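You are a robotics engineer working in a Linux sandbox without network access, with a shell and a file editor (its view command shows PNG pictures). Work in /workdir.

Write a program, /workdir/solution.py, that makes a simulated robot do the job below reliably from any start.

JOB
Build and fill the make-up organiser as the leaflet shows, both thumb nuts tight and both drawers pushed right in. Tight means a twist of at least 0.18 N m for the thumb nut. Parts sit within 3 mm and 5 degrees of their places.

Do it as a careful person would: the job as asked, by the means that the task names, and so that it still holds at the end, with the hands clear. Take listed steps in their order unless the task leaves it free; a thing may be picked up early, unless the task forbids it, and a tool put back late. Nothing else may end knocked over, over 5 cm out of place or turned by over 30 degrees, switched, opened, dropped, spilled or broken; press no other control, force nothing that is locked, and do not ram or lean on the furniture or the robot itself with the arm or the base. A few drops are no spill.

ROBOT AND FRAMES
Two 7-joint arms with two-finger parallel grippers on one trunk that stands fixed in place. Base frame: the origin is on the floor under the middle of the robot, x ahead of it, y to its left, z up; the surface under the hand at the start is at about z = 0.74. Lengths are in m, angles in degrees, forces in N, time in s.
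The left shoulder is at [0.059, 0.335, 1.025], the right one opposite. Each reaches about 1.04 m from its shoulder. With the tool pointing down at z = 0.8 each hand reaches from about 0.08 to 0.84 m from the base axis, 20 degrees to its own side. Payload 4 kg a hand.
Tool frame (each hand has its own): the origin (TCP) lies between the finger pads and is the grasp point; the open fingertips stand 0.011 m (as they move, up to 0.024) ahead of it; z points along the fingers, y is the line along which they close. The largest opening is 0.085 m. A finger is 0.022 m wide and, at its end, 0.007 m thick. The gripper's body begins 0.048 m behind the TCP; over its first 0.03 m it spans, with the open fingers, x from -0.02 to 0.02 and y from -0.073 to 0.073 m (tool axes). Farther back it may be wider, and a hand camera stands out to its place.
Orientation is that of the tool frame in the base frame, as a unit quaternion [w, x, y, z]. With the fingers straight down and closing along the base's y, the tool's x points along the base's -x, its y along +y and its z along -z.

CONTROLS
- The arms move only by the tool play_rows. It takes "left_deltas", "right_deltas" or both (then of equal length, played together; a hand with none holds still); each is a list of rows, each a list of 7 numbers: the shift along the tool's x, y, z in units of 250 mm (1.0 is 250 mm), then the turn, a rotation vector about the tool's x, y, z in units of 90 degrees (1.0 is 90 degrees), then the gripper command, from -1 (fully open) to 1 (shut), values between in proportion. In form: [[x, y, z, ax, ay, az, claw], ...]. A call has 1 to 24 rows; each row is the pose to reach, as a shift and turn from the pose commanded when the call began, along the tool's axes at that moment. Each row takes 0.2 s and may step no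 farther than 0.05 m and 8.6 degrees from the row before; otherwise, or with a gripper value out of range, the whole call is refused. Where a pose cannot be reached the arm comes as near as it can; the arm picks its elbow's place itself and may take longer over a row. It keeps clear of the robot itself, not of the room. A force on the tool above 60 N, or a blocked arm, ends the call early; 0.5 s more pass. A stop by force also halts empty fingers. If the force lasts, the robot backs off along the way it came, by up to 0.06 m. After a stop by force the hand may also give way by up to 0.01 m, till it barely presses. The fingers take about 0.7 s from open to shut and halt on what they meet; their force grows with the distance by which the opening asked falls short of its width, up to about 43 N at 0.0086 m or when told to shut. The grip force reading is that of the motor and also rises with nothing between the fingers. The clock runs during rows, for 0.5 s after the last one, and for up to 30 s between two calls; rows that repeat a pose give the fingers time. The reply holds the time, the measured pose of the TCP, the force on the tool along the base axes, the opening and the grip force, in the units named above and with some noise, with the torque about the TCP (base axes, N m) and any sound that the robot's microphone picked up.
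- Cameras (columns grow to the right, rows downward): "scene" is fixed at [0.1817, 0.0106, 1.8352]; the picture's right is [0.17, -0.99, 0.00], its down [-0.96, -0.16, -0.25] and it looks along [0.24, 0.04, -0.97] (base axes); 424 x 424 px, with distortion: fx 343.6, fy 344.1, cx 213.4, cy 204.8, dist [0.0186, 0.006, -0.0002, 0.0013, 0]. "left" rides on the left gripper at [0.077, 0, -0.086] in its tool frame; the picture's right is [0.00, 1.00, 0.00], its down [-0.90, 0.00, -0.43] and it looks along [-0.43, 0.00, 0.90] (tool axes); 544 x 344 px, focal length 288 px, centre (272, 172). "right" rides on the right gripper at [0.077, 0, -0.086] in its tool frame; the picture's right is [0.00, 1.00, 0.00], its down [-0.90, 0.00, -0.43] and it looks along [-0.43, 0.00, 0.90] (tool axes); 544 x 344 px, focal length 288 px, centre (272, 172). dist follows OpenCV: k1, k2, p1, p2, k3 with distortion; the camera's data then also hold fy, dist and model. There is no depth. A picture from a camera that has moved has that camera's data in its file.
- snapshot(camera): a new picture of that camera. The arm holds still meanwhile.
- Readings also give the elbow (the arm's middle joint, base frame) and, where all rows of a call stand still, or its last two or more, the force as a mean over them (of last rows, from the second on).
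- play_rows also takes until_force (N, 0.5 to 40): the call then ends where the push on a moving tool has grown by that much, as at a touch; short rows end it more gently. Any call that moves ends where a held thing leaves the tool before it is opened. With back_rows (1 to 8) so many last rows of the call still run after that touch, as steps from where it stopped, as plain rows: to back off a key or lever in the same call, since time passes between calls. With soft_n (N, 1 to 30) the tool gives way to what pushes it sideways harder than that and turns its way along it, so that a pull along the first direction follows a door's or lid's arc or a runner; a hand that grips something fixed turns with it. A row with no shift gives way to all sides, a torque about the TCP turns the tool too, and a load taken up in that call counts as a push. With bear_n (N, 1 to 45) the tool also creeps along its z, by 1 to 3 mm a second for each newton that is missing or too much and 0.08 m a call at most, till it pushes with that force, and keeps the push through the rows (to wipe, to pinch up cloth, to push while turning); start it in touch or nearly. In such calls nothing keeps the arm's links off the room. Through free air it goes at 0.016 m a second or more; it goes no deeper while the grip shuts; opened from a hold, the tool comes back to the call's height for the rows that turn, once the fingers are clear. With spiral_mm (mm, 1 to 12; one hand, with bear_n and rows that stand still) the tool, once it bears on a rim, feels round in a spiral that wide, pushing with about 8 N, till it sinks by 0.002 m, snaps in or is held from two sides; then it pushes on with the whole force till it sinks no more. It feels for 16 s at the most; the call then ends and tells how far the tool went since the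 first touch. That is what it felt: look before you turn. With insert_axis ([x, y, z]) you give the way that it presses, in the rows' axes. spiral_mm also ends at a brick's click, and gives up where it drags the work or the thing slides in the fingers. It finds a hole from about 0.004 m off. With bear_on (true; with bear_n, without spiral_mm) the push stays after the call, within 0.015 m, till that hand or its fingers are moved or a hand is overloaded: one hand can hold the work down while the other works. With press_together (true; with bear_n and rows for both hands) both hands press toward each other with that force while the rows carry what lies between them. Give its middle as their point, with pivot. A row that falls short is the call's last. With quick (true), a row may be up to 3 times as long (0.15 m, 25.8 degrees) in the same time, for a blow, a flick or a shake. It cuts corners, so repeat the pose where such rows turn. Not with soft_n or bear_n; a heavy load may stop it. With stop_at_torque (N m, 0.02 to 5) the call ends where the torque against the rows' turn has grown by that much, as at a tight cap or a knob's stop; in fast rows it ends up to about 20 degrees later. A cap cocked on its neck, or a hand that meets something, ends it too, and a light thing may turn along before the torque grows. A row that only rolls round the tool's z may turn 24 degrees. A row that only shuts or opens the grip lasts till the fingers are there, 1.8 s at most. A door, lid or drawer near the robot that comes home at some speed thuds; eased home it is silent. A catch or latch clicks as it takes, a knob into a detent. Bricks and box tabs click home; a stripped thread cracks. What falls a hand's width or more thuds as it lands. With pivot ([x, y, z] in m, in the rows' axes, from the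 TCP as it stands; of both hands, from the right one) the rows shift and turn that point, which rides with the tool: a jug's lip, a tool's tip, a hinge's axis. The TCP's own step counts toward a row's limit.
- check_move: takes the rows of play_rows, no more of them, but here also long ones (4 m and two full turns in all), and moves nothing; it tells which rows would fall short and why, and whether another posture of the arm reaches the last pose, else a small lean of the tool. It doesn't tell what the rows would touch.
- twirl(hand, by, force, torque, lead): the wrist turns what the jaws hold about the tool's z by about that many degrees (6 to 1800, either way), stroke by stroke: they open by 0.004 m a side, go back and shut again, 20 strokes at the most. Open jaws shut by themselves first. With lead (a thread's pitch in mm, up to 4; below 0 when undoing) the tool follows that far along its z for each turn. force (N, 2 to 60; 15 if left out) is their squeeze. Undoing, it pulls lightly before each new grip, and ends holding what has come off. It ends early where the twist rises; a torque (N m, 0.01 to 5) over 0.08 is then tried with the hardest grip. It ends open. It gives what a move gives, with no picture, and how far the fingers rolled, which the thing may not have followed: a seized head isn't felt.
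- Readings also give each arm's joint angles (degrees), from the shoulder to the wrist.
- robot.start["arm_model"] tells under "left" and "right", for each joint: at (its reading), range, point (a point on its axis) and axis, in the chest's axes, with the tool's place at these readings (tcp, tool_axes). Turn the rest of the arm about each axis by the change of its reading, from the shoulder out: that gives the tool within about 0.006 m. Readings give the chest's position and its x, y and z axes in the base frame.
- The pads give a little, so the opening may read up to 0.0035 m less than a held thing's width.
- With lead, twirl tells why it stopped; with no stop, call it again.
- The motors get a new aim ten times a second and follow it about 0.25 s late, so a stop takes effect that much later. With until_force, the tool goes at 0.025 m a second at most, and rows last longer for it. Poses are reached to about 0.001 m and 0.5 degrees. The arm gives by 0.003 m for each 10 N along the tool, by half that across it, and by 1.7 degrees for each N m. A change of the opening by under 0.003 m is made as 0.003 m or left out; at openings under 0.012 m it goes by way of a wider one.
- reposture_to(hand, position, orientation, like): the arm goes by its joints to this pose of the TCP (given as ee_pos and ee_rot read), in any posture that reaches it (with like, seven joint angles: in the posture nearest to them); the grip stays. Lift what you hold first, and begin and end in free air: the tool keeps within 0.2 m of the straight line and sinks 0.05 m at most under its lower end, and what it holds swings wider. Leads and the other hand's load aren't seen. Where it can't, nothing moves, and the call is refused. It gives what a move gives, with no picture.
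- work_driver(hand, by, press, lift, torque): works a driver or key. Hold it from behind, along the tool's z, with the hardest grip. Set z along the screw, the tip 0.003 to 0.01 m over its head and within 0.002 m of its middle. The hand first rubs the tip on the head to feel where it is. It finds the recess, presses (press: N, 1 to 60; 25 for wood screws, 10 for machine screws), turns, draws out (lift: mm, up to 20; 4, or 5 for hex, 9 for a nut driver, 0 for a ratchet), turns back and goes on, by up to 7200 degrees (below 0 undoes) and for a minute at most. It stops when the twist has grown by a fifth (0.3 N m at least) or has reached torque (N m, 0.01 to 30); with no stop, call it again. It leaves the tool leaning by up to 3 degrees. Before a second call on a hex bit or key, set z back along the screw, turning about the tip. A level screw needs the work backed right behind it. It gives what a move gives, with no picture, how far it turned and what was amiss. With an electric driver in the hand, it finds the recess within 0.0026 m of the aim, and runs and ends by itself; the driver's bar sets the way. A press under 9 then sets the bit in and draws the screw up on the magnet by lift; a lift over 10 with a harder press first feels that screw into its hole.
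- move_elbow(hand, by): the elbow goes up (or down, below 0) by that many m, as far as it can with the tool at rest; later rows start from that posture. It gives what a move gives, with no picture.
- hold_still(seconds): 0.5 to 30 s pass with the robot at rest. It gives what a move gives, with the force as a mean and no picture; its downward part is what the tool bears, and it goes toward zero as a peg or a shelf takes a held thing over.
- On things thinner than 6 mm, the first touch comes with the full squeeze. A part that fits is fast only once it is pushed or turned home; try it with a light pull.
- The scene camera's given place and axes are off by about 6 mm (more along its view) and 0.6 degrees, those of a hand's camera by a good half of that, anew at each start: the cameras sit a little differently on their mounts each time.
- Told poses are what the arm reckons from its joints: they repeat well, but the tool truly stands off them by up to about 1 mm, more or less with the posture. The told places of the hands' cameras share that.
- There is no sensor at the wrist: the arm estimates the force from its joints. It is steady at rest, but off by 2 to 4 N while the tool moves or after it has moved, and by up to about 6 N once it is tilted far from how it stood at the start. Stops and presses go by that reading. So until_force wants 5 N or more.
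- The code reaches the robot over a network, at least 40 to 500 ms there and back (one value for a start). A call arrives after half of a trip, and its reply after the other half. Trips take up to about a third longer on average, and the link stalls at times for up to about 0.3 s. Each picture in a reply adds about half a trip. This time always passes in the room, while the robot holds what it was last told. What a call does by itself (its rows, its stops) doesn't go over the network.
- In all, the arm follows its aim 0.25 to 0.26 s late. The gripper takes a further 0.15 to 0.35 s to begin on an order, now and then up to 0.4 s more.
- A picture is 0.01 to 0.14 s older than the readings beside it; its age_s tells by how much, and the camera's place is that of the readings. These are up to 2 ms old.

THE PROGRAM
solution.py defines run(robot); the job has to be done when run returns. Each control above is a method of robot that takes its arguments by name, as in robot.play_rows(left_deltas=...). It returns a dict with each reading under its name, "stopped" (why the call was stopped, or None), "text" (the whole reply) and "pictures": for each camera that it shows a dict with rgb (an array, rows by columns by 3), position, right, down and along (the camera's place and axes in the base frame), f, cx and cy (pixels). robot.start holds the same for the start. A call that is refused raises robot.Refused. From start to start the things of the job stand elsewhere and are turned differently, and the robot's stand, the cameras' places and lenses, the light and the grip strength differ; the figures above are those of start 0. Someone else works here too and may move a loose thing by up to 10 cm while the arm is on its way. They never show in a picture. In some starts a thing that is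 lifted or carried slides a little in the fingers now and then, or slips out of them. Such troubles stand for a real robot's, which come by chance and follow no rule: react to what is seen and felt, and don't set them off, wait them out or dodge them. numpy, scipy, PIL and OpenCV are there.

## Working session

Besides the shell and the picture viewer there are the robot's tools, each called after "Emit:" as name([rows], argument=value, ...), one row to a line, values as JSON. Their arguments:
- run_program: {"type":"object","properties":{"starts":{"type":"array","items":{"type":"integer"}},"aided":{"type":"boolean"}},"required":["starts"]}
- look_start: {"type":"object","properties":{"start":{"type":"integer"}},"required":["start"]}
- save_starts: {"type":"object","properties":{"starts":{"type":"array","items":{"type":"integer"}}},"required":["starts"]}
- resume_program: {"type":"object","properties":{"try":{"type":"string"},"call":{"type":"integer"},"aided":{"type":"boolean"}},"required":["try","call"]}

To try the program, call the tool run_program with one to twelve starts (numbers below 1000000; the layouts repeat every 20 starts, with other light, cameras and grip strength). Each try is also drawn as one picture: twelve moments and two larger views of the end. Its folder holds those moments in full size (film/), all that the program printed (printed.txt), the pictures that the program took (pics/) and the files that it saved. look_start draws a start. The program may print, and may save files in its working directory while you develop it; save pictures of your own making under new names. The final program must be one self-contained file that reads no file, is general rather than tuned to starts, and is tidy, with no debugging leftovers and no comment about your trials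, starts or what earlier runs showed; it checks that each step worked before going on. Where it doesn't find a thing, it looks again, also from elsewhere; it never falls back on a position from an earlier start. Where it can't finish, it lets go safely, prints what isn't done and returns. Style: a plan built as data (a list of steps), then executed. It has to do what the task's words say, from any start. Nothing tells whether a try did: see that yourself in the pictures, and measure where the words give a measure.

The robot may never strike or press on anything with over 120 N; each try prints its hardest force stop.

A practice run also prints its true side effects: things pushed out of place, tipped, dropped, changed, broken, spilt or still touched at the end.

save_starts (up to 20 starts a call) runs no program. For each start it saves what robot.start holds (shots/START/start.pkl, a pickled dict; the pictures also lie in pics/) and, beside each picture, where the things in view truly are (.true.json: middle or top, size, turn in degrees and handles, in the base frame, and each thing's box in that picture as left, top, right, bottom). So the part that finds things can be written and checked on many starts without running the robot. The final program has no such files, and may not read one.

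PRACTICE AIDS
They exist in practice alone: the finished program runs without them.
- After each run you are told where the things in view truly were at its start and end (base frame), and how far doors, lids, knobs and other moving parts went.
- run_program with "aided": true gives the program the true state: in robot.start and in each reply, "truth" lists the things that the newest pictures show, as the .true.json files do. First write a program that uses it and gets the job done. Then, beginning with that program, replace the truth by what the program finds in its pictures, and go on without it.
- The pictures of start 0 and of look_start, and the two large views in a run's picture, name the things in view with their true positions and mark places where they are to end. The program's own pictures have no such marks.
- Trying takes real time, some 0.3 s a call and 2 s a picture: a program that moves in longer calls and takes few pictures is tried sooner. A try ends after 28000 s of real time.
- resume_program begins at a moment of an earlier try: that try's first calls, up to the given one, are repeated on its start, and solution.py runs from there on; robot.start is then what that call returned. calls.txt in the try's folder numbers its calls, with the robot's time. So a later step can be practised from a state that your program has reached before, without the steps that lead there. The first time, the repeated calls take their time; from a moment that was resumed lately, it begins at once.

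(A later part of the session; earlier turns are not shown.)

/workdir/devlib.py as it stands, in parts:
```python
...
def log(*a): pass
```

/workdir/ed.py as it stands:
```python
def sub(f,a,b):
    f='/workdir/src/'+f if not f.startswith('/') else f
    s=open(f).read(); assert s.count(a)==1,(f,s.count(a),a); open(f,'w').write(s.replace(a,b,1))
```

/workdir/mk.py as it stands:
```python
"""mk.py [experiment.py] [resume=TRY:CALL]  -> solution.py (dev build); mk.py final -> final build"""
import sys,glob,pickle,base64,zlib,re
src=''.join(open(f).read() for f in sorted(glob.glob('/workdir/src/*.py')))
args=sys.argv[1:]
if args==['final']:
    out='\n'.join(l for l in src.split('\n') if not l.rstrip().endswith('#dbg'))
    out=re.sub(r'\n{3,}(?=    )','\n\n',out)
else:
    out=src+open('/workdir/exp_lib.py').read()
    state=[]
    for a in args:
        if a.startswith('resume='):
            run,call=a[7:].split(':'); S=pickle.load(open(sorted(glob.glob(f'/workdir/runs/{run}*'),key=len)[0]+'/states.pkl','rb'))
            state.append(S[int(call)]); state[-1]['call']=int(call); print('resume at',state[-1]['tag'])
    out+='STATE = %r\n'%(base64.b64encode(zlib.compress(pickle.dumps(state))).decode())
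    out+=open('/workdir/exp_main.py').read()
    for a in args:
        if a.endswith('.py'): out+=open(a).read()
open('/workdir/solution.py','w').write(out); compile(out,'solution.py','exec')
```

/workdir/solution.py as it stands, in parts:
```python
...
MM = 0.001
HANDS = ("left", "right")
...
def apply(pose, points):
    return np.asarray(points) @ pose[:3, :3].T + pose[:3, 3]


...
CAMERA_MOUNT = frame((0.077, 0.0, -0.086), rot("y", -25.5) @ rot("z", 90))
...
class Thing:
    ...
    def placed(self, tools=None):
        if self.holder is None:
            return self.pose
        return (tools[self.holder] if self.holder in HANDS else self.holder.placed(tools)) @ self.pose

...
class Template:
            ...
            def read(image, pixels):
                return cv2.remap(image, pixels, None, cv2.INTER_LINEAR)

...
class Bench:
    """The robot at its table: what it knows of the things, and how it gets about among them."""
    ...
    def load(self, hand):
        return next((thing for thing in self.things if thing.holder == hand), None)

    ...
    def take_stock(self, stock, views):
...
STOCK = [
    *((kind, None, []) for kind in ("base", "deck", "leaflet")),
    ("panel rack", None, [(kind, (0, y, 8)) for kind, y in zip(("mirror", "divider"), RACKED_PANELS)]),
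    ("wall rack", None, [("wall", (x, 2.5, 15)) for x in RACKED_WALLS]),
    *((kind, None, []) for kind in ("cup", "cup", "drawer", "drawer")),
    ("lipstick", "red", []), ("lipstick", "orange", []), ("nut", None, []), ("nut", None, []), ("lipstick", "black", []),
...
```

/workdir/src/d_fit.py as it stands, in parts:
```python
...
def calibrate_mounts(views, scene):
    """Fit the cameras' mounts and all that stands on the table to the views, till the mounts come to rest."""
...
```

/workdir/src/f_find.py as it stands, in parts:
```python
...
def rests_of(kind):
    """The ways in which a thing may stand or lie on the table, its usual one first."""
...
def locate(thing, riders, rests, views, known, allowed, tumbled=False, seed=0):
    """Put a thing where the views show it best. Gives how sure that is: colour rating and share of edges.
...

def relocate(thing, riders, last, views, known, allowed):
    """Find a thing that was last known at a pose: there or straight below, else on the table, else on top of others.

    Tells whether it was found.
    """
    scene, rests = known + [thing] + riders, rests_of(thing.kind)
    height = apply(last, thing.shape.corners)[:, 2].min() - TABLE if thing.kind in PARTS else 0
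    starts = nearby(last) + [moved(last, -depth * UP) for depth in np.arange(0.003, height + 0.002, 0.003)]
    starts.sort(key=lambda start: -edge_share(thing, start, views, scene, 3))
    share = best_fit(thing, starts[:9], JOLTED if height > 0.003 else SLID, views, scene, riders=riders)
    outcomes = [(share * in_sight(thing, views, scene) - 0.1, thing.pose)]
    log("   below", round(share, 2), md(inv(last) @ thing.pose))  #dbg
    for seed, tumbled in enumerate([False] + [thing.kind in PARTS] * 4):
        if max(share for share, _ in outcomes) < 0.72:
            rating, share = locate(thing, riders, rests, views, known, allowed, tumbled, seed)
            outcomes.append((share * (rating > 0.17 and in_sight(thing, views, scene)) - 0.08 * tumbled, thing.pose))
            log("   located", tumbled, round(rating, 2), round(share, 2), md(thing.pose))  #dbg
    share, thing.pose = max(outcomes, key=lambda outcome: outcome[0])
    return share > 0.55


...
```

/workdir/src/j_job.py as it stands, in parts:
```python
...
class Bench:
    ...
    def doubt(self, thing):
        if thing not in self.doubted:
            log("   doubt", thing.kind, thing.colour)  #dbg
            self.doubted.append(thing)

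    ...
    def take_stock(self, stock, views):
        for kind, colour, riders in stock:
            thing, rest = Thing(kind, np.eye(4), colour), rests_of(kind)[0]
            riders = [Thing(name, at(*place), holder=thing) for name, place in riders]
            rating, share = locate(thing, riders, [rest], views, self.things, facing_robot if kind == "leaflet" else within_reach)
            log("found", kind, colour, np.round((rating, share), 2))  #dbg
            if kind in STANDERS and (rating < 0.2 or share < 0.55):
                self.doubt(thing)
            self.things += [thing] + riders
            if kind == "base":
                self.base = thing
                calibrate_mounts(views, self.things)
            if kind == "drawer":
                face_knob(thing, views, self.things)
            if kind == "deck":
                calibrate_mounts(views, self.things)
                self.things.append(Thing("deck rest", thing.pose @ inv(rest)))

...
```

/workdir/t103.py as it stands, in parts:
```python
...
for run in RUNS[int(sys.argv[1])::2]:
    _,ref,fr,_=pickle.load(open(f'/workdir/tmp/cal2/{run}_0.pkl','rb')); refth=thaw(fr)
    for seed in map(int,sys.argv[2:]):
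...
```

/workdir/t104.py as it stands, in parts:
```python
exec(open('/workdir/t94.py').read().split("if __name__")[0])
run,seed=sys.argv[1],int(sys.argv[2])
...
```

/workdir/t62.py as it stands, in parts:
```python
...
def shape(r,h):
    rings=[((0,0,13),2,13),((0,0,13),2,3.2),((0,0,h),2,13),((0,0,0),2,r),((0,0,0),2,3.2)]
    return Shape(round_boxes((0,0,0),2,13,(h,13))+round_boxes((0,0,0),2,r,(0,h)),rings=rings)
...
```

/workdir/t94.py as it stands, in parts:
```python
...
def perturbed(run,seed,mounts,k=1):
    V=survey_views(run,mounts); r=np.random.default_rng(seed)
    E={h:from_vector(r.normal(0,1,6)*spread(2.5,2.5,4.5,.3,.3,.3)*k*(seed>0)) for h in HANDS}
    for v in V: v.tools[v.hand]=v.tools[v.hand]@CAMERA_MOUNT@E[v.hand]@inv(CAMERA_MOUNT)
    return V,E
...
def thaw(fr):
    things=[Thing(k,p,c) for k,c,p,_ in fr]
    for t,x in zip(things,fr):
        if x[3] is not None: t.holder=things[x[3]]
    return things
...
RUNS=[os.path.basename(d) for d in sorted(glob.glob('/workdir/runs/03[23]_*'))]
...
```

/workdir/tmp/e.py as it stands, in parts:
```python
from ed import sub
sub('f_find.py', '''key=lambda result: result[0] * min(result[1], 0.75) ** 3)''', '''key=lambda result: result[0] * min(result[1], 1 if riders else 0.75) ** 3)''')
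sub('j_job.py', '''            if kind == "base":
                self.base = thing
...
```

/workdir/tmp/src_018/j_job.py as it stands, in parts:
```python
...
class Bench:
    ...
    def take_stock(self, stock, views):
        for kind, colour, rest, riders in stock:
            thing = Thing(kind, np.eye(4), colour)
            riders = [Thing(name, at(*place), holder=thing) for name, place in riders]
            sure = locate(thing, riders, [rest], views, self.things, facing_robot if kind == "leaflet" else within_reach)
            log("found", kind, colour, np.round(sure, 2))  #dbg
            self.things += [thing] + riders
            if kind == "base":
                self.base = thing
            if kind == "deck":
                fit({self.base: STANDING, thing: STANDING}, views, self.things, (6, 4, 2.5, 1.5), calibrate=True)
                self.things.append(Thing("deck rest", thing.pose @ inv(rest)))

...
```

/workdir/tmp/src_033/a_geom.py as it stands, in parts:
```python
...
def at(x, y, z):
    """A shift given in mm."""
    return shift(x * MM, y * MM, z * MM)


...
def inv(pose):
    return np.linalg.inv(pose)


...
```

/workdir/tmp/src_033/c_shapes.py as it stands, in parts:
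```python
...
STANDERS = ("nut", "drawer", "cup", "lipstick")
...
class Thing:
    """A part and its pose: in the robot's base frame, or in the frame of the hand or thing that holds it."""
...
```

```bash
cd /workdir && cat src/k_fitting.py
```

```text
# ---------------------------------------------------------------- putting parts in their seats

SEATED = spread(0.6, 0.6, 0.3, 0.3, 0.3, 0.3)
TIGHT = 0.28
EFFORT = 60
SNUG_TRIES = [(0, 0, yaw) for yaw in (0, 0, 0.5, -0.5, 1, -1)]
LOOSE_TRIES = [(0, 0, 0)] + [(1.3 * x, 1.3 * y, 0) for x, y in ((1, 0), (-1, 0), (0, 1), (0, -1), *product((1, -1), (1, -1)))]


class Step(NamedTuple):
    """A part, its seat on the base and the way from there into free air (mm), how it is put in and how brought home."""
    name: str
    kind: str
    seat: tuple
    way: tuple
    method: str
    finish: str = None
    colour: str = None

    def takes(self, thing):
        return thing.kind == self.kind and self.colour in (None, thing.colour)


class Fitting:
    """One hand brings a part into its seat, while the other hand's camera watches."""

    def __init__(self, job, hand, step, thing, symmetry):
        self.job, self.hand, self.step, self.thing, self.symmetry = job, hand, step, thing, symmetry
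        self.arm = job.arms[hand]
        self.cameras = [hand]
        self.felt = False

    def run(self):
        """Do what is left to do, also after a mishap."""
        if self.thing.holder == self.hand:
            try:
                self.hover()
                self.review_walls()
                getattr(self, self.step.method)()
            except Trouble:
                if not (self.job.has_lost(self.hand) and self.is_guided()):
                    self.withdraw()
                    raise
                self.job.release(self.hand, self.job.base)
                self.inspect()
            checkpoint(self.job, "let go " + self.step.name)  #dbg
        if self.step.finish:
            getattr(self, self.step.finish)()
        self.confirm()

    def seat(self):
        return self.job.base.pose @ at(*self.step.seat)

    def home(self):
        """The part's pose on the base once it is in its seat."""
        return at(*self.step.seat) @ self.symmetry

    def tool(self, away):
        """The tool's pose when the part is `away` from its seat."""
        return self.seat() @ away @ self.symmetry @ inv(self.thing.pose)

    def away(self):
        """Where the part is, as seen from its seat."""
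        return inv(self.seat()) @ self.thing.placed(self.job.rig.tools()) @ inv(self.symmetry)

    def height(self, x=0):
        """How many mm the part is above its seat, at this place along it."""
        return apply(self.away(), (x * MM, 0, 0))[2] / MM

    def is_guided(self):
        """Whether the part is so far in that it stays on its way without the hand."""
        return np.linalg.norm(self.away()[:3, 3]) / MM < np.linalg.norm(self.step.way[1]) - 8

    def hover(self):
        """Bring the part to the outer end of its way, and the other hand's camera to where it sees that."""
        job, other = self.job, other_hand(self.hand)
        tools = [self.tool(at(*offset)) for offset in self.step.way]
        inner, outer = tools[0], tools[-1]
        tools.append(inner @ shift(z=-BACK))
        job.make_room(self.hand, tools)
        job.travel(self.hand, moved(outer, 0.012 * UP))
        if job.watch(other, self.thing, [inner @ self.thing.pose, outer @ self.thing.pose], tools):
            self.cameras = [other, self.hand]

    def review_walls(self):
        """Make sure that the walls stand as they were put, as long as no panel holds them."""
        job, walls = self.job, list(self.job.seated.values())
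        if walls and all(wall.thing.kind == "wall" for wall in walls):
            views = job.look(*self.cameras)
            self.track_base(views)
            for wall in walls:
                if job.strays.count(wall.thing) < 3 and in_sight(wall.thing, views, job.things):
                    if wall.judge(views) < 0.45 or not wall.is_home():
                        wall.give_up()
                        raise Trouble(f"{wall.step.name} doesn't stand as it was put")
                    wall.thing.pose = wall.home()

    def withdraw(self):
        """Take a part that is still held back out along its way."""
        if self.thing.holder == self.hand and not self.job.has_lost(self.hand) and np.linalg.norm(self.away()[:3, 3]) < 0.12:
            way = np.array(self.step.way) * MM
            for start, end in zip(way, way[1:]):
                left = max((end - self.away()[:3, 3]) @ unit(end - start), 0)
                self.arm.feel(moved(self.arm.aimed(), self.seat()[:3, :3] @ unit(end - start) * left), 15)

    def track_base(self, views):
        job, base = self.job, self.job.base
        riders = [rider for rider in job.riders(base) if rider is not self.thing]
        last = base.pose
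        share = fit({base: SLID}, views, job.things, (4, 3, 2, 1.5), riders=riders)[base]
        for enough, shifts, yaws in ((0.78, (-2, 0, 2), (0,)), (0.65, (-5, 0, 5), (-2, 0, 2))):
            if share < enough:
                starts = [last @ flat(x * MM, y * MM, 0, yaw) for x, y, yaw in product(shifts, shifts, yaws)]
                share = best_fit(base, [base.pose] + starts, SLID, views, job.things, riders=riders)
        log("   base", round(share, 2), md(inv(last) @ base.pose))  #dbg
        if share < 0.5:
            base.pose = last
            job.doubt(base)
            raise Trouble("the base isn't where it was")

    def measure(self):
        views = self.job.look(*self.cameras)
        self.track_base(views)
        self.job.measure(self.hand, views, over_base=True, guided=self.is_guided())

    def advance(self, away):
        """Set the part on course, then move it on to `away` or till it meets something."""
        goal, now = self.tool(away), self.arm.aimed()
        left = (now - goal)[:3, 3] @ self.seat()[:3, :3]
        left = left * (np.abs(left) == np.abs(left).max())
        first = moved(goal, self.seat()[:3, :3] @ (left - np.clip(left, -0.002, 0.002)))
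        rows = np.concatenate([between(now, first, 0.003), between(first, goal, 0.003)])
        self.arm.play(rows, free=away[2, 3] > 0.012, until_force=5)
        log("   advance", md(away)[:3], "stopped" if self.job.rig.readings["stopped"] else "", md(self.away()), self.arm.reading("ft_force"))  #dbg

    def feel_in(self):
        """Feel round for the opening, bearing on the rim."""
        self.arm.spiral(8, 2)
        log("   spiral", md(self.away()), self.arm.reading("ft_force"))  #dbg

    def lower(self, offset, slack=2.2):
        """Lower the part to `offset` (mm); where it lands on a rim, feel for the opening."""
        enough, snug = max(offset[2], 0) + slack, self.thing.kind != "cup"
        for x, y, yaw in SNUG_TRIES if snug else LOOSE_TRIES:
            self.measure()
            if self.height() > enough:
                self.advance(at(*offset) @ at(x, y, 0) @ turn("z", yaw * 0.06 / max(self.thing.shape.radius, 0.06)))
            landed = self.height()
            if landed > enough and snug:
                self.feel_in()
            if self.height() < enough:
                return
            if offset[2] < 0 and self.is_guided() and self.height() > landed - 6 and self.settles():
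                return
            self.arm.go(moved(self.arm.pose(), 0.006 * UP))
        raise Trouble(f"the {self.step.name} doesn't go in")

    def settles(self):
        """Open the fingers and see whether the part is home without them; if not, they take it again."""
        thing, held = self.thing, self.thing.pose
        self.arm.jaws(self.job.holds[self.hand].grip.opening * MM)
        thing.holder, thing.pose = self.job.base, at(*self.step.seat) @ self.away() @ self.symmetry
        home = False
        with suppress(Trouble):
            home = self.inspect() > 0.5 and self.is_home()
        log("   settles", home)  #dbg
        thing.holder, thing.pose = self.hand, inv(self.arm.pose()) @ thing.placed() if home else held
        if not home:
            self.arm.jaws(0)
        return home

    def insert(self):
        """Lower the part down its way and let go."""
        for offset in self.step.way[::-1]:
            if self.height() > offset[2] + 2.2:
                self.lower(offset)
        self.job.release(self.hand, self.job.base)

    def lay(self):
        """Thread the deck onto the stud by the hand, swing its far end onto the other stud, and lower it."""
        end = STUD_X * np.sign((self.symmetry @ inv(self.thing.pose))[0, 3])

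        def ends(near, far):
            """The deck with its holes at these (y, z) from their seats."""
            slope_y, slope_z = np.degrees(np.subtract(near, far) / (2 * end))
            return at(end, *near) @ turn("z", slope_y) @ turn("y", -slope_z) @ at(-end, 0, 0)

        def swing(near, far, width):
            shares = (-1, -0.5, 0, 0.5, 1, 1, 0.5, 0, -0.5, -1, -1, 0)
            self.arm.play([self.tool(ends((0, near), (width * share, far))) for share in shares], free=False)

        for near, far in (((-4, 42), (-4, 42)), ((-4, 26), (-5, 29)), ((0, 21), (-3, 26)), ((0, 10), (-3, 20))):
            self.measure()
            self.advance(ends(near, far))
        if self.height(end) > 13:
            self.feel_in()
        for width in (3, 4, 5, 6):
            if self.height(end) > 13:
                raise Trouble("the deck doesn't go over the stud")
            swing(9, 16 - width, width)
            self.measure()
            log("   ends", self.height(end), self.height(-end))  #dbg
            if self.height(-end) < 17.5 - width:
                break
        else:
            raise Trouble("the deck doesn't go over the far stud")
        self.advance(ends((0, -1), (0, -2)))
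        if self.height(end) > 2.2:
            self.feel_in()
        self.measure()
        log("   ends", self.height(end), self.height(-end))  #dbg
        if self.height(-end) > 2.2:
            swing(0, -3, 2)
        self.job.release(self.hand, self.job.base)

    def thread(self):
        """Set the nut on its stud."""
        for offset in self.step.way[:0:-1]:
            self.lower(offset)
        self.lower((0, 0, 5), 4.5)
        self.arm.jaws(0.036)
        self.thing.holder, self.thing.pose = self.job.base, self.home()

    def tighten(self):
        """Spin the nut down till it is tight."""
        arm = self.arm
        self.job.park(other_hand(self.hand))
        self.cameras = [self.hand]
        for _ in range(8):
            yaw = yaw_of(inv(self.seat()) @ arm.aimed())
            arm.jaws(max(arm.gap(), 0.032))
            arm.go(self.seat() @ flat(0, 0, 0.0055 + fingertip(0.026), yaw) @ turn("x", 180))
            reason = arm.twirl(720, lead=1.0, torque=TIGHT)
            self.felt = bool(reason) and "torque asked" in reason
            seen = self.inspect() > 0.3
            if self.felt or not seen:
                break
        arm.go(arm.aimed() @ shift(z=-BACK))
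        if seen and not self.felt:
            if self.height() > 5:
                self.give_up()
            raise Trouble(f"the {self.step.name} doesn't get tight")

    def slide(self):
        """Start the drawer in its bay and let go of it."""
        inner, mouth, above = np.array(self.step.way)
        for offset in (above, mouth):
            self.measure()
            self.advance(at(*offset))
        for x, z in ((0, 0), (0, -0.7), (0, 0.7), (0.8, 0), (-0.8, 0), (0, -1.4)):
            self.measure()
            self.advance(at(*mouth + (x, 10, z)))
            self.measure()
            if self.away()[1, 3] / MM > mouth[1] + 8:
                break
            self.advance(at(*mouth))
        else:
            raise Trouble(f"{self.step.name} doesn't go into its bay")
        self.advance(at(*inner))
        self.measure()
        self.job.release(self.hand, self.job.base)

    def push(self):
        """Push the drawer by its knob, with shut fingers, till it stops."""
        job, pushes = self.job, pushes_of("drawer")
        clear = min(self.away()[1, 3] / MM, 0) - 4
        berth = Berth(self.seat(), np.array([(0, -MM, 0), (0, clear * MM, 0)]) @ self.seat()[:3, :3].T)
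        costs = np.array([job.planner.rate(hand, self.thing, pushes, berth) + (hand != self.hand) for hand in HANDS])
        if not np.isfinite(costs).any():
            raise Trouble(f"no hand gets at the knob of {self.step.name}")
        (side, index), = cheapest(costs, 1)
        hand, push = HANDS[side], pushes[index].pose
        arm = job.arms[hand]
        arm.jaws(0)
        job.make_room(hand, [self.seat() @ push])
        job.travel(hand, self.seat() @ at(0, clear, 0) @ push)
        log("   push", hand, md(push), md(self.away()))  #dbg
        for force in (5, 6, 8, 11):
            arm.feel(self.seat() @ at(0, 3, 0) @ push, force)
            pushed = arm.pose() @ inv(push)
            log("   pushed", md(inv(self.seat()) @ pushed), arm.reading("ft_force"))  #dbg
            if (inv(self.seat()) @ pushed)[1, 3] > -0.0008:
                break
        arm.go(arm.pose() @ inv(push) @ at(0, -8, 0) @ push)
        arm.go(arm.aimed() @ shift(z=-BACK))
        self.track_base(job.look(*self.cameras))
        depth = (inv(self.seat()) @ pushed)[1, 3] / MM
        self.thing.pose = at(*self.step.seat) @ at(0, min(depth, 0), 0)
        if depth < -1.5:
            raise Trouble(f"{self.step.name} sticks")
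        self.felt = depth < 2.4

    def inspect(self):
        views = self.job.look(*self.cameras)
        self.track_base(views)
        return self.judge(views)

    def judge(self, views):
        """Fit the part, let go of, to views: in its seat, unless another pose fits clearly better.

        Gives the share of its edges that were found.
        """
        thing, home, last = self.thing, self.home(), self.thing.pose
        share = best_fit(thing, [home], SEATED, views, self.job.things, (3, 2, 1.5))
        seated, outward = thing.pose, unit(np.subtract(self.step.way[1], self.step.way[0]))
        starts = [last] + [at(*outward * distance) @ home for distance in (3, 6, 9, 12)]
        starts += [home @ turn("y", lean) for lean in (-4, 4) if thing.kind == "wall"]
        other = best_fit(thing, starts, JOLTED, views, self.job.things) if share < 0.88 else 0
        log("   inspect", self.step.name, round(share, 2), round(other, 2), md(self.away()))  #dbg
        if other > max(share + 0.12, 0.6):
            return other
        thing.pose = seated
        return share

    def is_home(self):
        away, shape = self.away(), self.thing.shape
        feet = shape.corners[shape.corners[:, 2] == shape.low[2]]
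        lean = 2.5 if self.thing.kind == "wall" else 4
        return ((apply(away, feet) - feet)[:, 2].max() < 0.0026 and away[2, 2] > np.cos(np.radians(lean))
                and np.linalg.norm((apply(away, shape.middle) - shape.middle)[:2]) < 0.004)

    def confirm(self):
        """Make sure that the part sits in its seat, with looks from elsewhere if the first leaves doubt."""
        job, thing = self.job, self.thing
        for hand in (None, self.hand, other_hand(self.hand)):
            if hand and job.watch(hand, thing, [thing.placed()]):
                self.cameras = [hand]
            seen = self.inspect() > 0.5
            if (seen or self.felt) and self.is_home():
                thing.pose = self.home()
                if thing.kind == "cup" and thing in job.sureness:
                    self.check_mouth()
                job.seated[self.step.name] = self
                return
        if not (seen and self.step.finish):
            self.give_up()
        raise Trouble(f"the {self.step.name} doesn't sit in its place")

    def check_mouth(self):
        """Look into a cup that had tumbled, to see that it stands with its mouth up."""
        try:
            self.job.check_way_round(self.thing, self.job.look_at_end(self.hand, self.thing))
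        except Trouble:
            self.give_up()
            raise

    def give_up(self):
        self.job.seated.pop(self.step.name, None)
        self.job.lose(self.thing)


class Job(Handling):
    """Works through the steps of a plan."""

    def __init__(self, robot):
        super().__init__(robot)
        self.seated = {}
        self.fitting = None

    def memory(self):  #dbg
        ix = lambda t: self.things.index(t) if t in self.things else None; ft = lambda f: (f.hand, f.step.name, ix(f.thing), f.symmetry, f.cameras)  #dbg
        return dict(holds={h: (tuple(g.grip), g.pose, 1) for h, g in self.holds.items()}, area=self.planner.area, seated={k: ix(f.thing) for k, f in self.seated.items()}, doubted=[ix(t) for t in self.doubted], strays=[ix(t) for t in self.strays], origins={ix(t): p for t, p in self.origins.items()}, fitting=self.fitting and ft(self.fitting))  #dbg

    def left_of(self, plan):
        return [step for step in plan if step.name not in self.seated]

    def carry_out(self, plan):
        """Work on the first step that isn't done, by as many changes of grip and fresh starts as it takes."""
        effort = Counter()
        while self.left_of(plan):
            step = self.left_of(plan)[0]
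            if not effort[step]: checkpoint(self, step.name)  #dbg
            effort[step] += 1
            if effort[step] > EFFORT:
                raise Trouble(f"the {step.name} doesn't get to its place")
            try:
                self.settle_doubts()
                self.work_on(step)
            except Trouble as trouble:
                log("!! trouble", trouble)  #dbg
                checkpoint(self, "trouble")  #dbg
                effort[step] += 4
                if effort[step] >= EFFORT:
                    raise
                self.recover()

    def work_on(self, step):
        """Do the next thing that brings a step on."""
        if self.fitting and self.fitting.step is step and self.fitting.thing.holder is self.base:
            return self.fitting.run()
        berth = Berth(self.base.pose @ at(*step.seat), np.array(step.way) * MM @ self.base.pose[:3, :3].T)
        hand = next((hand for hand in HANDS if self.load(hand)), None)
        if hand is None:
            return self.fetch(step, berth)
        thing = self.load(hand)
        if not step.takes(thing) or self.planner.is_blocked(thing, berth):
            return self.put_aside(hand) if thing.kind in STANDERS else self.let_go(hand)
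        grip, start = self.holds[hand].grip._replace(pose=inv(thing.pose)), thing.placed(self.rig.tools())
        target = (self.planner.seating(hand, thing, grip, start, berth)
                  or self.planner.detour(hand, thing, grip, start, self.planner.offers(thing, berth)))
        if target is None:
            self.planner.failed_grips.append((thing, self.holds[hand].grip))
            spot = (thing in self.strays or not grip.firm) and self.planner.open_spot(hand, thing, grip, start)
            if spot:
                self.set_down(hand, spot)
                self.lose(thing)
            self.let_go(hand)
            raise Trouble(f"the {step.kind} can't be brought to its place in this grip")
        if isinstance(target, Meeting):
            self.hand_over(hand, target)
        elif target.way is LIFT:
            self.set_down(hand, target)
        else:
            checkpoint(self, "held " + step.name)  #dbg
            self.fitting = Fitting(self, hand, step, thing, inv(berth.pose) @ target.pose)
            self.fitting.run()

    def fetch(self, step, berth):
        """Pick up a part for a step, one that has gone astray first; else what is in its way."""
        loose = [thing for thing in self.things if step.takes(thing) and thing.holder is not self.base]
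        if not loose:
            thing = next(thing for thing in self.missing if step.takes(thing))
            self.missing.remove(thing)
            self.things.append(thing)
            self.doubt(thing)
            raise Trouble(f"the {step.kind} is nowhere to be seen")
        for group in [[thing] for thing in loose if thing in self.strays] + [loose] + [[thing] for thing in loose]:
            choice = self.planner.fetching(group, berth) or len(group) == 1 and self.clearing(group[0], berth)
            if choice:
                return self.pick(*choice)
        for thing in loose:
            choice = thing.holder is None and self.planner.shifting(thing)
            if choice:
                return self.pick(*choice)
            choice = thing.holder is None and self.planner.dragging(thing)
            if choice:
                return self.drag(thing, *choice)
        self.doubt(loose[0].holder or loose[0])
        raise Trouble(f"there is no way to bring a {step.kind} to its place")

    def clearing(self, thing, berth):
        """Which hand is to pick up which loose thing that keeps a part from its seat, and in which grip; or None."""
        planner, ends = self.planner, (thing.placed(), berth.pose)
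        loose = [other for other in self.standers() if other is not thing]
        loose.sort(key=lambda other: min(separation(other.shape, other.pose[None], thing.shape, end, 1)[0] for end in ends))
        planner.ignored, culprits = loose[:5], []
        for other in loose[:5][::-1] if planner.fetching([thing], berth) else []:
            planner.ignored.remove(other)
            if not planner.fetching([thing], berth):
                planner.ignored.append(other)
                culprits.append(other)
        planner.ignored = []
        for other in culprits:
            grips = grips_of(other.kind)
            costs = np.array([planner.rate_takings(hand, other, grips) for hand in HANDS])
            for side, index in cheapest(costs, 1):
                return HANDS[side], other, grips[index]
        return None

    def put_aside(self, hand):
        """Stand what a hand holds on a free spot, well away from the organiser and from where it stood."""
        thing = self.load(hand)
        grip, start = self.holds[hand].grip._replace(pose=inv(thing.pose)), thing.placed(self.rig.tools())
        shunned = np.vstack([apply(self.base.pose, [(x, -0.07, 0) for x in (-0.12, 0, 0.12)]), self.origins[thing][:3, 3]])
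        berth = self.planner.spot(hand, thing, grip, start, [(hand, grip)], shunned)
        if berth is None:
            raise Trouble(f"there is no free spot for the {thing.kind}")
        self.set_down(hand, berth)

    def let_go(self, hand):
        """Put down what a hand holds: where it came from, else on a free spot, else on what is below it."""
        for way in (lambda: self.set_down(hand, Berth(self.origins[self.load(hand)], LIFT)), lambda: self.put_aside(hand)):
            if self.load(hand):
                with suppress(Trouble):
                    way()
        if self.load(hand):
            self.leave_below(hand)

    def stand_down(self):
        """Leave both hands empty and clear of everything."""
        for hand in HANDS:
            with suppress(Trouble):
                self.recover()
                self.let_go(hand)
                self.park(hand)
```

```bash
cd /workdir && cat t94.py; ls runs | tail -30; grep -h "^found" runs/03[012]_*/printed.txt 2>/dev/null | sed 's/\[//;s/\]//' | awk '{k=$2" "($3=="rack"?$3:""); r=$(NF-1); s=$NF; if(!(k in n)){mr[k]=9;ms[k]=9}; n[k]++; if(r<mr[k])mr[k]=r; if(s<ms[k])ms[k]=s; sr[k]+=r; ss[k]+=s} END{for(k in n) print k,n[k],"min",mr[k],ms[k],"mean",sr[k]/n[k],ss[k]/n[k]}'
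```

```text
"""calibration under extra mount errors: cache take_stock outcomes"""
exec(open('/workdir/off.py').read())
def log(*a): pass
import os
def survey_views(run,mounts):
    if os.path.exists(f'/workdir/runs/{run}/shots.pkl'):
        S=pickle.load(open(f'/workdir/runs/{run}/shots.pkl','rb'))[:18]
        return [View(s,s['hand'],dict(s['tools']),s['gaps'],mounts) for s in S]
    num=lambda p:int(re.findall(r'\d+',p.split('/')[-1])[0])
    ns=sorted(num(p) for p in glob.glob(f'/workdir/runs/{run}/pics/*.png') if num(p)>0)
    return picviews(run,1,ns[17],mounts)
def perturbed(run,seed,mounts,k=1):
    V=survey_views(run,mounts); r=np.random.default_rng(seed)
    E={h:from_vector(r.normal(0,1,6)*spread(2.5,2.5,4.5,.3,.3,.3)*k*(seed>0)) for h in HANDS}
    for v in V: v.tools[v.hand]=v.tools[v.hand]@CAMERA_MOUNT@E[v.hand]@inv(CAMERA_MOUNT)
    return V,E
def free(things): return {t:STANDING for t in things if t.holder is None and len(t.shape.points)}
def freeze(things): return [(t.kind,t.colour,t.pose,things.index(t.holder) if t.holder else None) for t in things]
def thaw(fr):
    things=[Thing(k,p,c) for k,c,p,_ in fr]
    for t,x in zip(things,fr):
        if x[3] is not None: t.holder=things[x[3]]
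    return things
def view_shares(V,things):
    out=[]
    for v in V:
        S=[s for s in (Sighting(t,v,things) for t in free(things)) if len(s.points)]
        for s in S: s.search(1.5)
        out.append(np.concatenate([s.hits() for s in S]+[np.zeros(0)]).mean())
    return np.array(out)
RUNS=[os.path.basename(d) for d in sorted(glob.glob('/workdir/runs/03[23]_*'))]
if __name__=='__main__' and sys.argv[1:2]==['stock']:
    for run in RUNS[int(sys.argv[2])::2]:
        for seed in (0,1,2):
            s=seed and seed*1000+RUNS.index(run); t0=time.time()
            mounts={h:CAMERA_MOUNT.copy() for h in HANDS}; V,E=perturbed(run,s,mounts)
            b=Bench.__new__(Bench); b.things=[]; b.doubted=[]; b.take_stock(STOCK,V[:12])
            pickle.dump((s,dict(mounts),freeze(b.things),len(b.doubted)),open(f'/workdir/tmp/cal/{run}_{seed}.pkl','wb'))
            print(run,seed,len(b.doubted),round(time.time()-t0),flush=True)
031_start78
031_start79
031_start80
031_start81
031_start82
031_start83
032_start102
032_start103
032_start84
032_start85
032_start86
032_start87
032_start88
032_start89
032_start90
032_start91
032_start95
032_start99
033_start33
033_start37
033_start40
033_start41
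033_start42
033_start46
033_start51
033_start52
033_start54
033_start55
033_start56
033_start58
```

```bash
cd /workdir && for r in 020 021 022 023 025 026 027 029 030 031; do grep -h "^found" runs/${r}_*/printed.txt 2>/dev/null; done | sed 's/\[//;s/\]//' | awk '{k=$2" "($3=="rack"?$3:""); r=$(NF-1); s=$NF; if(!(k in n)){mr[k]=9;ms[k]=9}; n[k]++; if(r<mr[k])mr[k]=r; if(s<ms[k])ms[k]=s; sr[k]+=r; ss[k]+=s} END{for(k in n) print k,n[k],"min",mr[k],ms[k],"mean",sr[k]/n[k],ss[k]/n[k]}'; ls runs/030_* | head; grep -c "" runs/030_*/printed.txt | head -3
```

```text
runs/030_start0:
calls.log
calls.txt
film
film.png
log.txt
pics
printed.txt
shots.pkl
solution.py
runs/030_start0/printed.txt:0
runs/030_start1/printed.txt:0
runs/030_start11/printed.txt:0
```

```bash
cd /workdir && for r in 025 026 027 029 030 031; do grep -h "found " runs/${r}_*/log.txt 2>/dev/null; done | sed 's/.*found /found /;s/\[//;s/\]//' | awk '{k=$2" "($3=="rack"?$3:""); r=$(NF-1); s=$NF; if(!(k in n)){mr[k]=9;ms[k]=9}; n[k]++; if(r<mr[k])mr[k]=r; if(s<ms[k])ms[k]=s; sr[k]+=r; ss[k]+=s} END{for(k in n) print k,n[k],"min",mr[k],ms[k],"mean",sr[k]/n[k],ss[k]/n[k]}'; grep -h "found " runs/031_start78/log.txt
```

```text
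leaflet  36 min 0.59 0.81 mean 0.644722 0.910278
deck  36 min 0.42 0.73 mean 0.573889 0.921389
nut  72 min 0.48 0.75 mean 0.584722 0.952361
wall rack 36 min 0.4 0.87 mean 0.474444 0.932222
drawer  72 min 0.42 0.66 mean 0.577361 0.833333
lipstick  108 min 0.26 0.74 mean 0.439815 0.910926
panel rack 36 min 0.42 0.83 mean 0.465 0.905833
cup  72 min 0.55 0.77 mean 0.669583 0.934306
base  36 min 0.51 0.65 mean 0.623611 0.880278
47| found base None [0.54 0.86]
47| found deck None [0.56 0.85]
47| found leaflet None [0.61 0.93]
47| found panel rack None [0.47 0.92]
47| found wall rack None [0.47 0.94]
47| found cup None [0.64 0.91]
47| found cup None [0.63 0.93]
47| found drawer None [0.66 0.87]
47| found drawer None [0.62 0.86]
47| found lipstick red [0.37 0.91]
47| found lipstick orange [0.38 0.84]
47| found nut None [0.63 0.93]
47| found nut None [0.52 0.96]
47| found lipstick black [0.48 0.86]
```

```bash
cd /workdir && cat > tmp/ed1.py <<'EOF'
from ed import sub
sub('f_find.py', '''def relocate(thing, riders, last, views, known, allowed):''', '''def discover(thing, riders, views, known, allowed):
    """Search for a thing that stands as usual, anew while the find is a poor one. Tells whether it is a good one."""
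    outcomes = []
    for seed in range(6):
        rating, share = locate(thing, riders, rests_of(thing.kind)[:1], views, known, allowed, seed=seed)
        log("found", thing.kind, thing.colour, np.round((rating, share), 2))  #dbg
        if rating > 0.2 and share > 0.55:
            return True
        outcomes.append((rating * share, thing.pose))
    _, thing.pose = max(outcomes, key=lambda outcome: outcome[0])
    return False


def relocate(thing, riders, last, views, known, allowed):''')
sub('j_job.py', '''            thing, rest = Thing(kind, np.eye(4), colour), rests_of(kind)[0]
            riders = [Thing(name, at(*place), holder=thing) for name, place in riders]
            rating, share = locate(thing, riders, [rest], views, self.things, facing_robot if kind == "leaflet" else within_reach)
            log("found", kind, colour, np.round((rating, share), 2))  #dbg
            if kind in STANDERS and (rating < 0.2 or share < 0.55):
                self.doubt(thing)
''', '''            thing = Thing(kind, np.eye(4), colour)
            riders = [Thing(name, at(*place), holder=thing) for name, place in riders]
            if not discover(thing, riders, views, self.things, facing_robot if kind == "leaflet" else within_reach):
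                self.doubt(thing)
''')
sub('j_job.py', '''thing.pose @ inv(rest)))''', '''thing.pose @ inv(rests_of(kind)[0])))''')
EOF
PYTHONPATH=/workdir python tmp/ed1.py && grep -n "STANDERS =\|PARTS =\|REVERSIBLE =" src/*.py && cat devlib.py | head -30
```

```text
src/c_shapes.py:279:REVERSIBLE = ("nut", "mirror", *TUBS)
src/c_shapes.py:280:FRAME_PARTS = ("wall", "mirror", "divider", "deck")
src/c_shapes.py:281:STANDERS = ("nut", "drawer", "cup", "lipstick")
src/c_shapes.py:282:PARTS = FRAME_PARTS + STANDERS
import glob,pickle,sys,time
from PIL import Image
for f in sorted(glob.glob('/workdir/src/*.py')): exec(compile(open(f).read(),f,'exec'),globals())
np.set_printoptions(precision=3,suppress=True,linewidth=180)
def quat_R(q): return Rotation.from_quat([q[1],q[2],q[3],q[0]]).as_matrix()
def load(run): return pickle.load(open(sorted(glob.glob(f'/workdir/runs/{run}*'),key=len)[0]+'/shots.pkl','rb'))
def camT(p):
    return frame(p['position'],Rotation.from_matrix(np.array([p['right'],p['down'],p['along']]).T).as_matrix())
def toolT(r,h): return frame(r[h+'_ee_pos'],quat_R(r[h+'_ee_rot']))
def told_mounts(S):
    M={}
    for h in HANDS:
        v=[to_vector(inv(CAMERA_MOUNT)@inv(toolT(s['read'],h))@camT(s)) for s in S if s['hand']==h]
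        if v: M[h]=CAMERA_MOUNT@from_vector(np.mean(v,0))
    return M
def mkviews(S,M,mounts):
    V=[]
    for s in S:
        h=s['hand']
        if h+'_ee_pos' in s['read']:
            tools={k:toolT(s['read'],k) for k in HANDS}; gaps={k:s['read'][k+'_finger_gap'] for k in HANDS}
        else:
            tools={k:shift(0,0,3) for k in HANDS}; gaps={k:0.085 for k in HANDS}
        tools[h]=camT(s)@inv(M[h]); V.append(View(s,h,tools,gaps,mounts))
    return V
def mmdeg(T): v=to_vector(T); return np.r_[v[:3]*1000,np.degrees(v[3:])]
def draw(view,things,scene=(),z=3,crop=True,found=True):
    im=cv2.resize(view.rgb.astype(np.uint8),None,fx=z,fy=z,interpolation=cv2.INTER_CUBIC); allp=[]
    for t in things:
        s=Sighting(t,view,list(scene)+[o for o in things if o not in scene])
```

```bash
cd /workdir && cat > t105.py <<'EOF'
exec(open('/workdir/t94.py').read().split("if __name__")[0])
def log(*a):
    if a[0]=='found' and (a[3][0]<0.25 or a[3][1]<0.6): print('   ',*a)
mid=lambda t:apply(t.placed(),t.shape.middle)
for arg in sys.argv[1:]:
    run,seed=arg.split(':'); seed=int(seed)
    _,ref,fr,_=pickle.load(open(f'/workdir/tmp/cal2/{run}_0.pkl','rb')); refth=thaw(fr)
    s=seed and seed*1000+RUNS.index(run)
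    mounts={h:CAMERA_MOUNT.copy() for h in HANDS}; V,E=perturbed(run,s,mounts)
    b=Bench.__new__(Bench); b.things=[]; b.doubted=[]; b.take_stock(STOCK,V[:12]); calibrate_mounts(V,b.things); off=[]
    for t in b.things:
        o=min((o for o in refth if (o.kind,o.colour)==(t.kind,t.colour)),key=lambda o:np.linalg.norm(mid(t)-mid(o)))
        e=np.linalg.norm(mid(t)-mid(o))/MM
        if e>2: off.append(f'{t.kind} {e:.1f}')
    print(arg,'doubts',[t.kind for t in b.doubted],off,flush=True)
EOF
export OMP_NUM_THREADS=1; (python t105.py 033_start40:2 > tmp/o1.txt 2>&1 &); python t105.py 033_start51:1; sleep 5; cat tmp/o1.txt; python mk.py final && python lint.py; awk 'length>130' solution.py | wc -l; wc -l solution.py
```

```text
    found wall rack oak [0.12 0.05]
033_start51:1 doubts [] []
    found wall rack oak [0.13 0.08]
033_start40:2 doubts [] []
UNDEFINED x top 0
UNDEFINED yaw top 0
UNDEFINED y top 0
UNDEFINED kind top 0
0
2851 solution.py
```

```bash
cd /workdir && rm -rf tmp/src_034 && cp -r src tmp/src_034 && cp solution.py tmp/final_034.py
```

```text
(no output)
```

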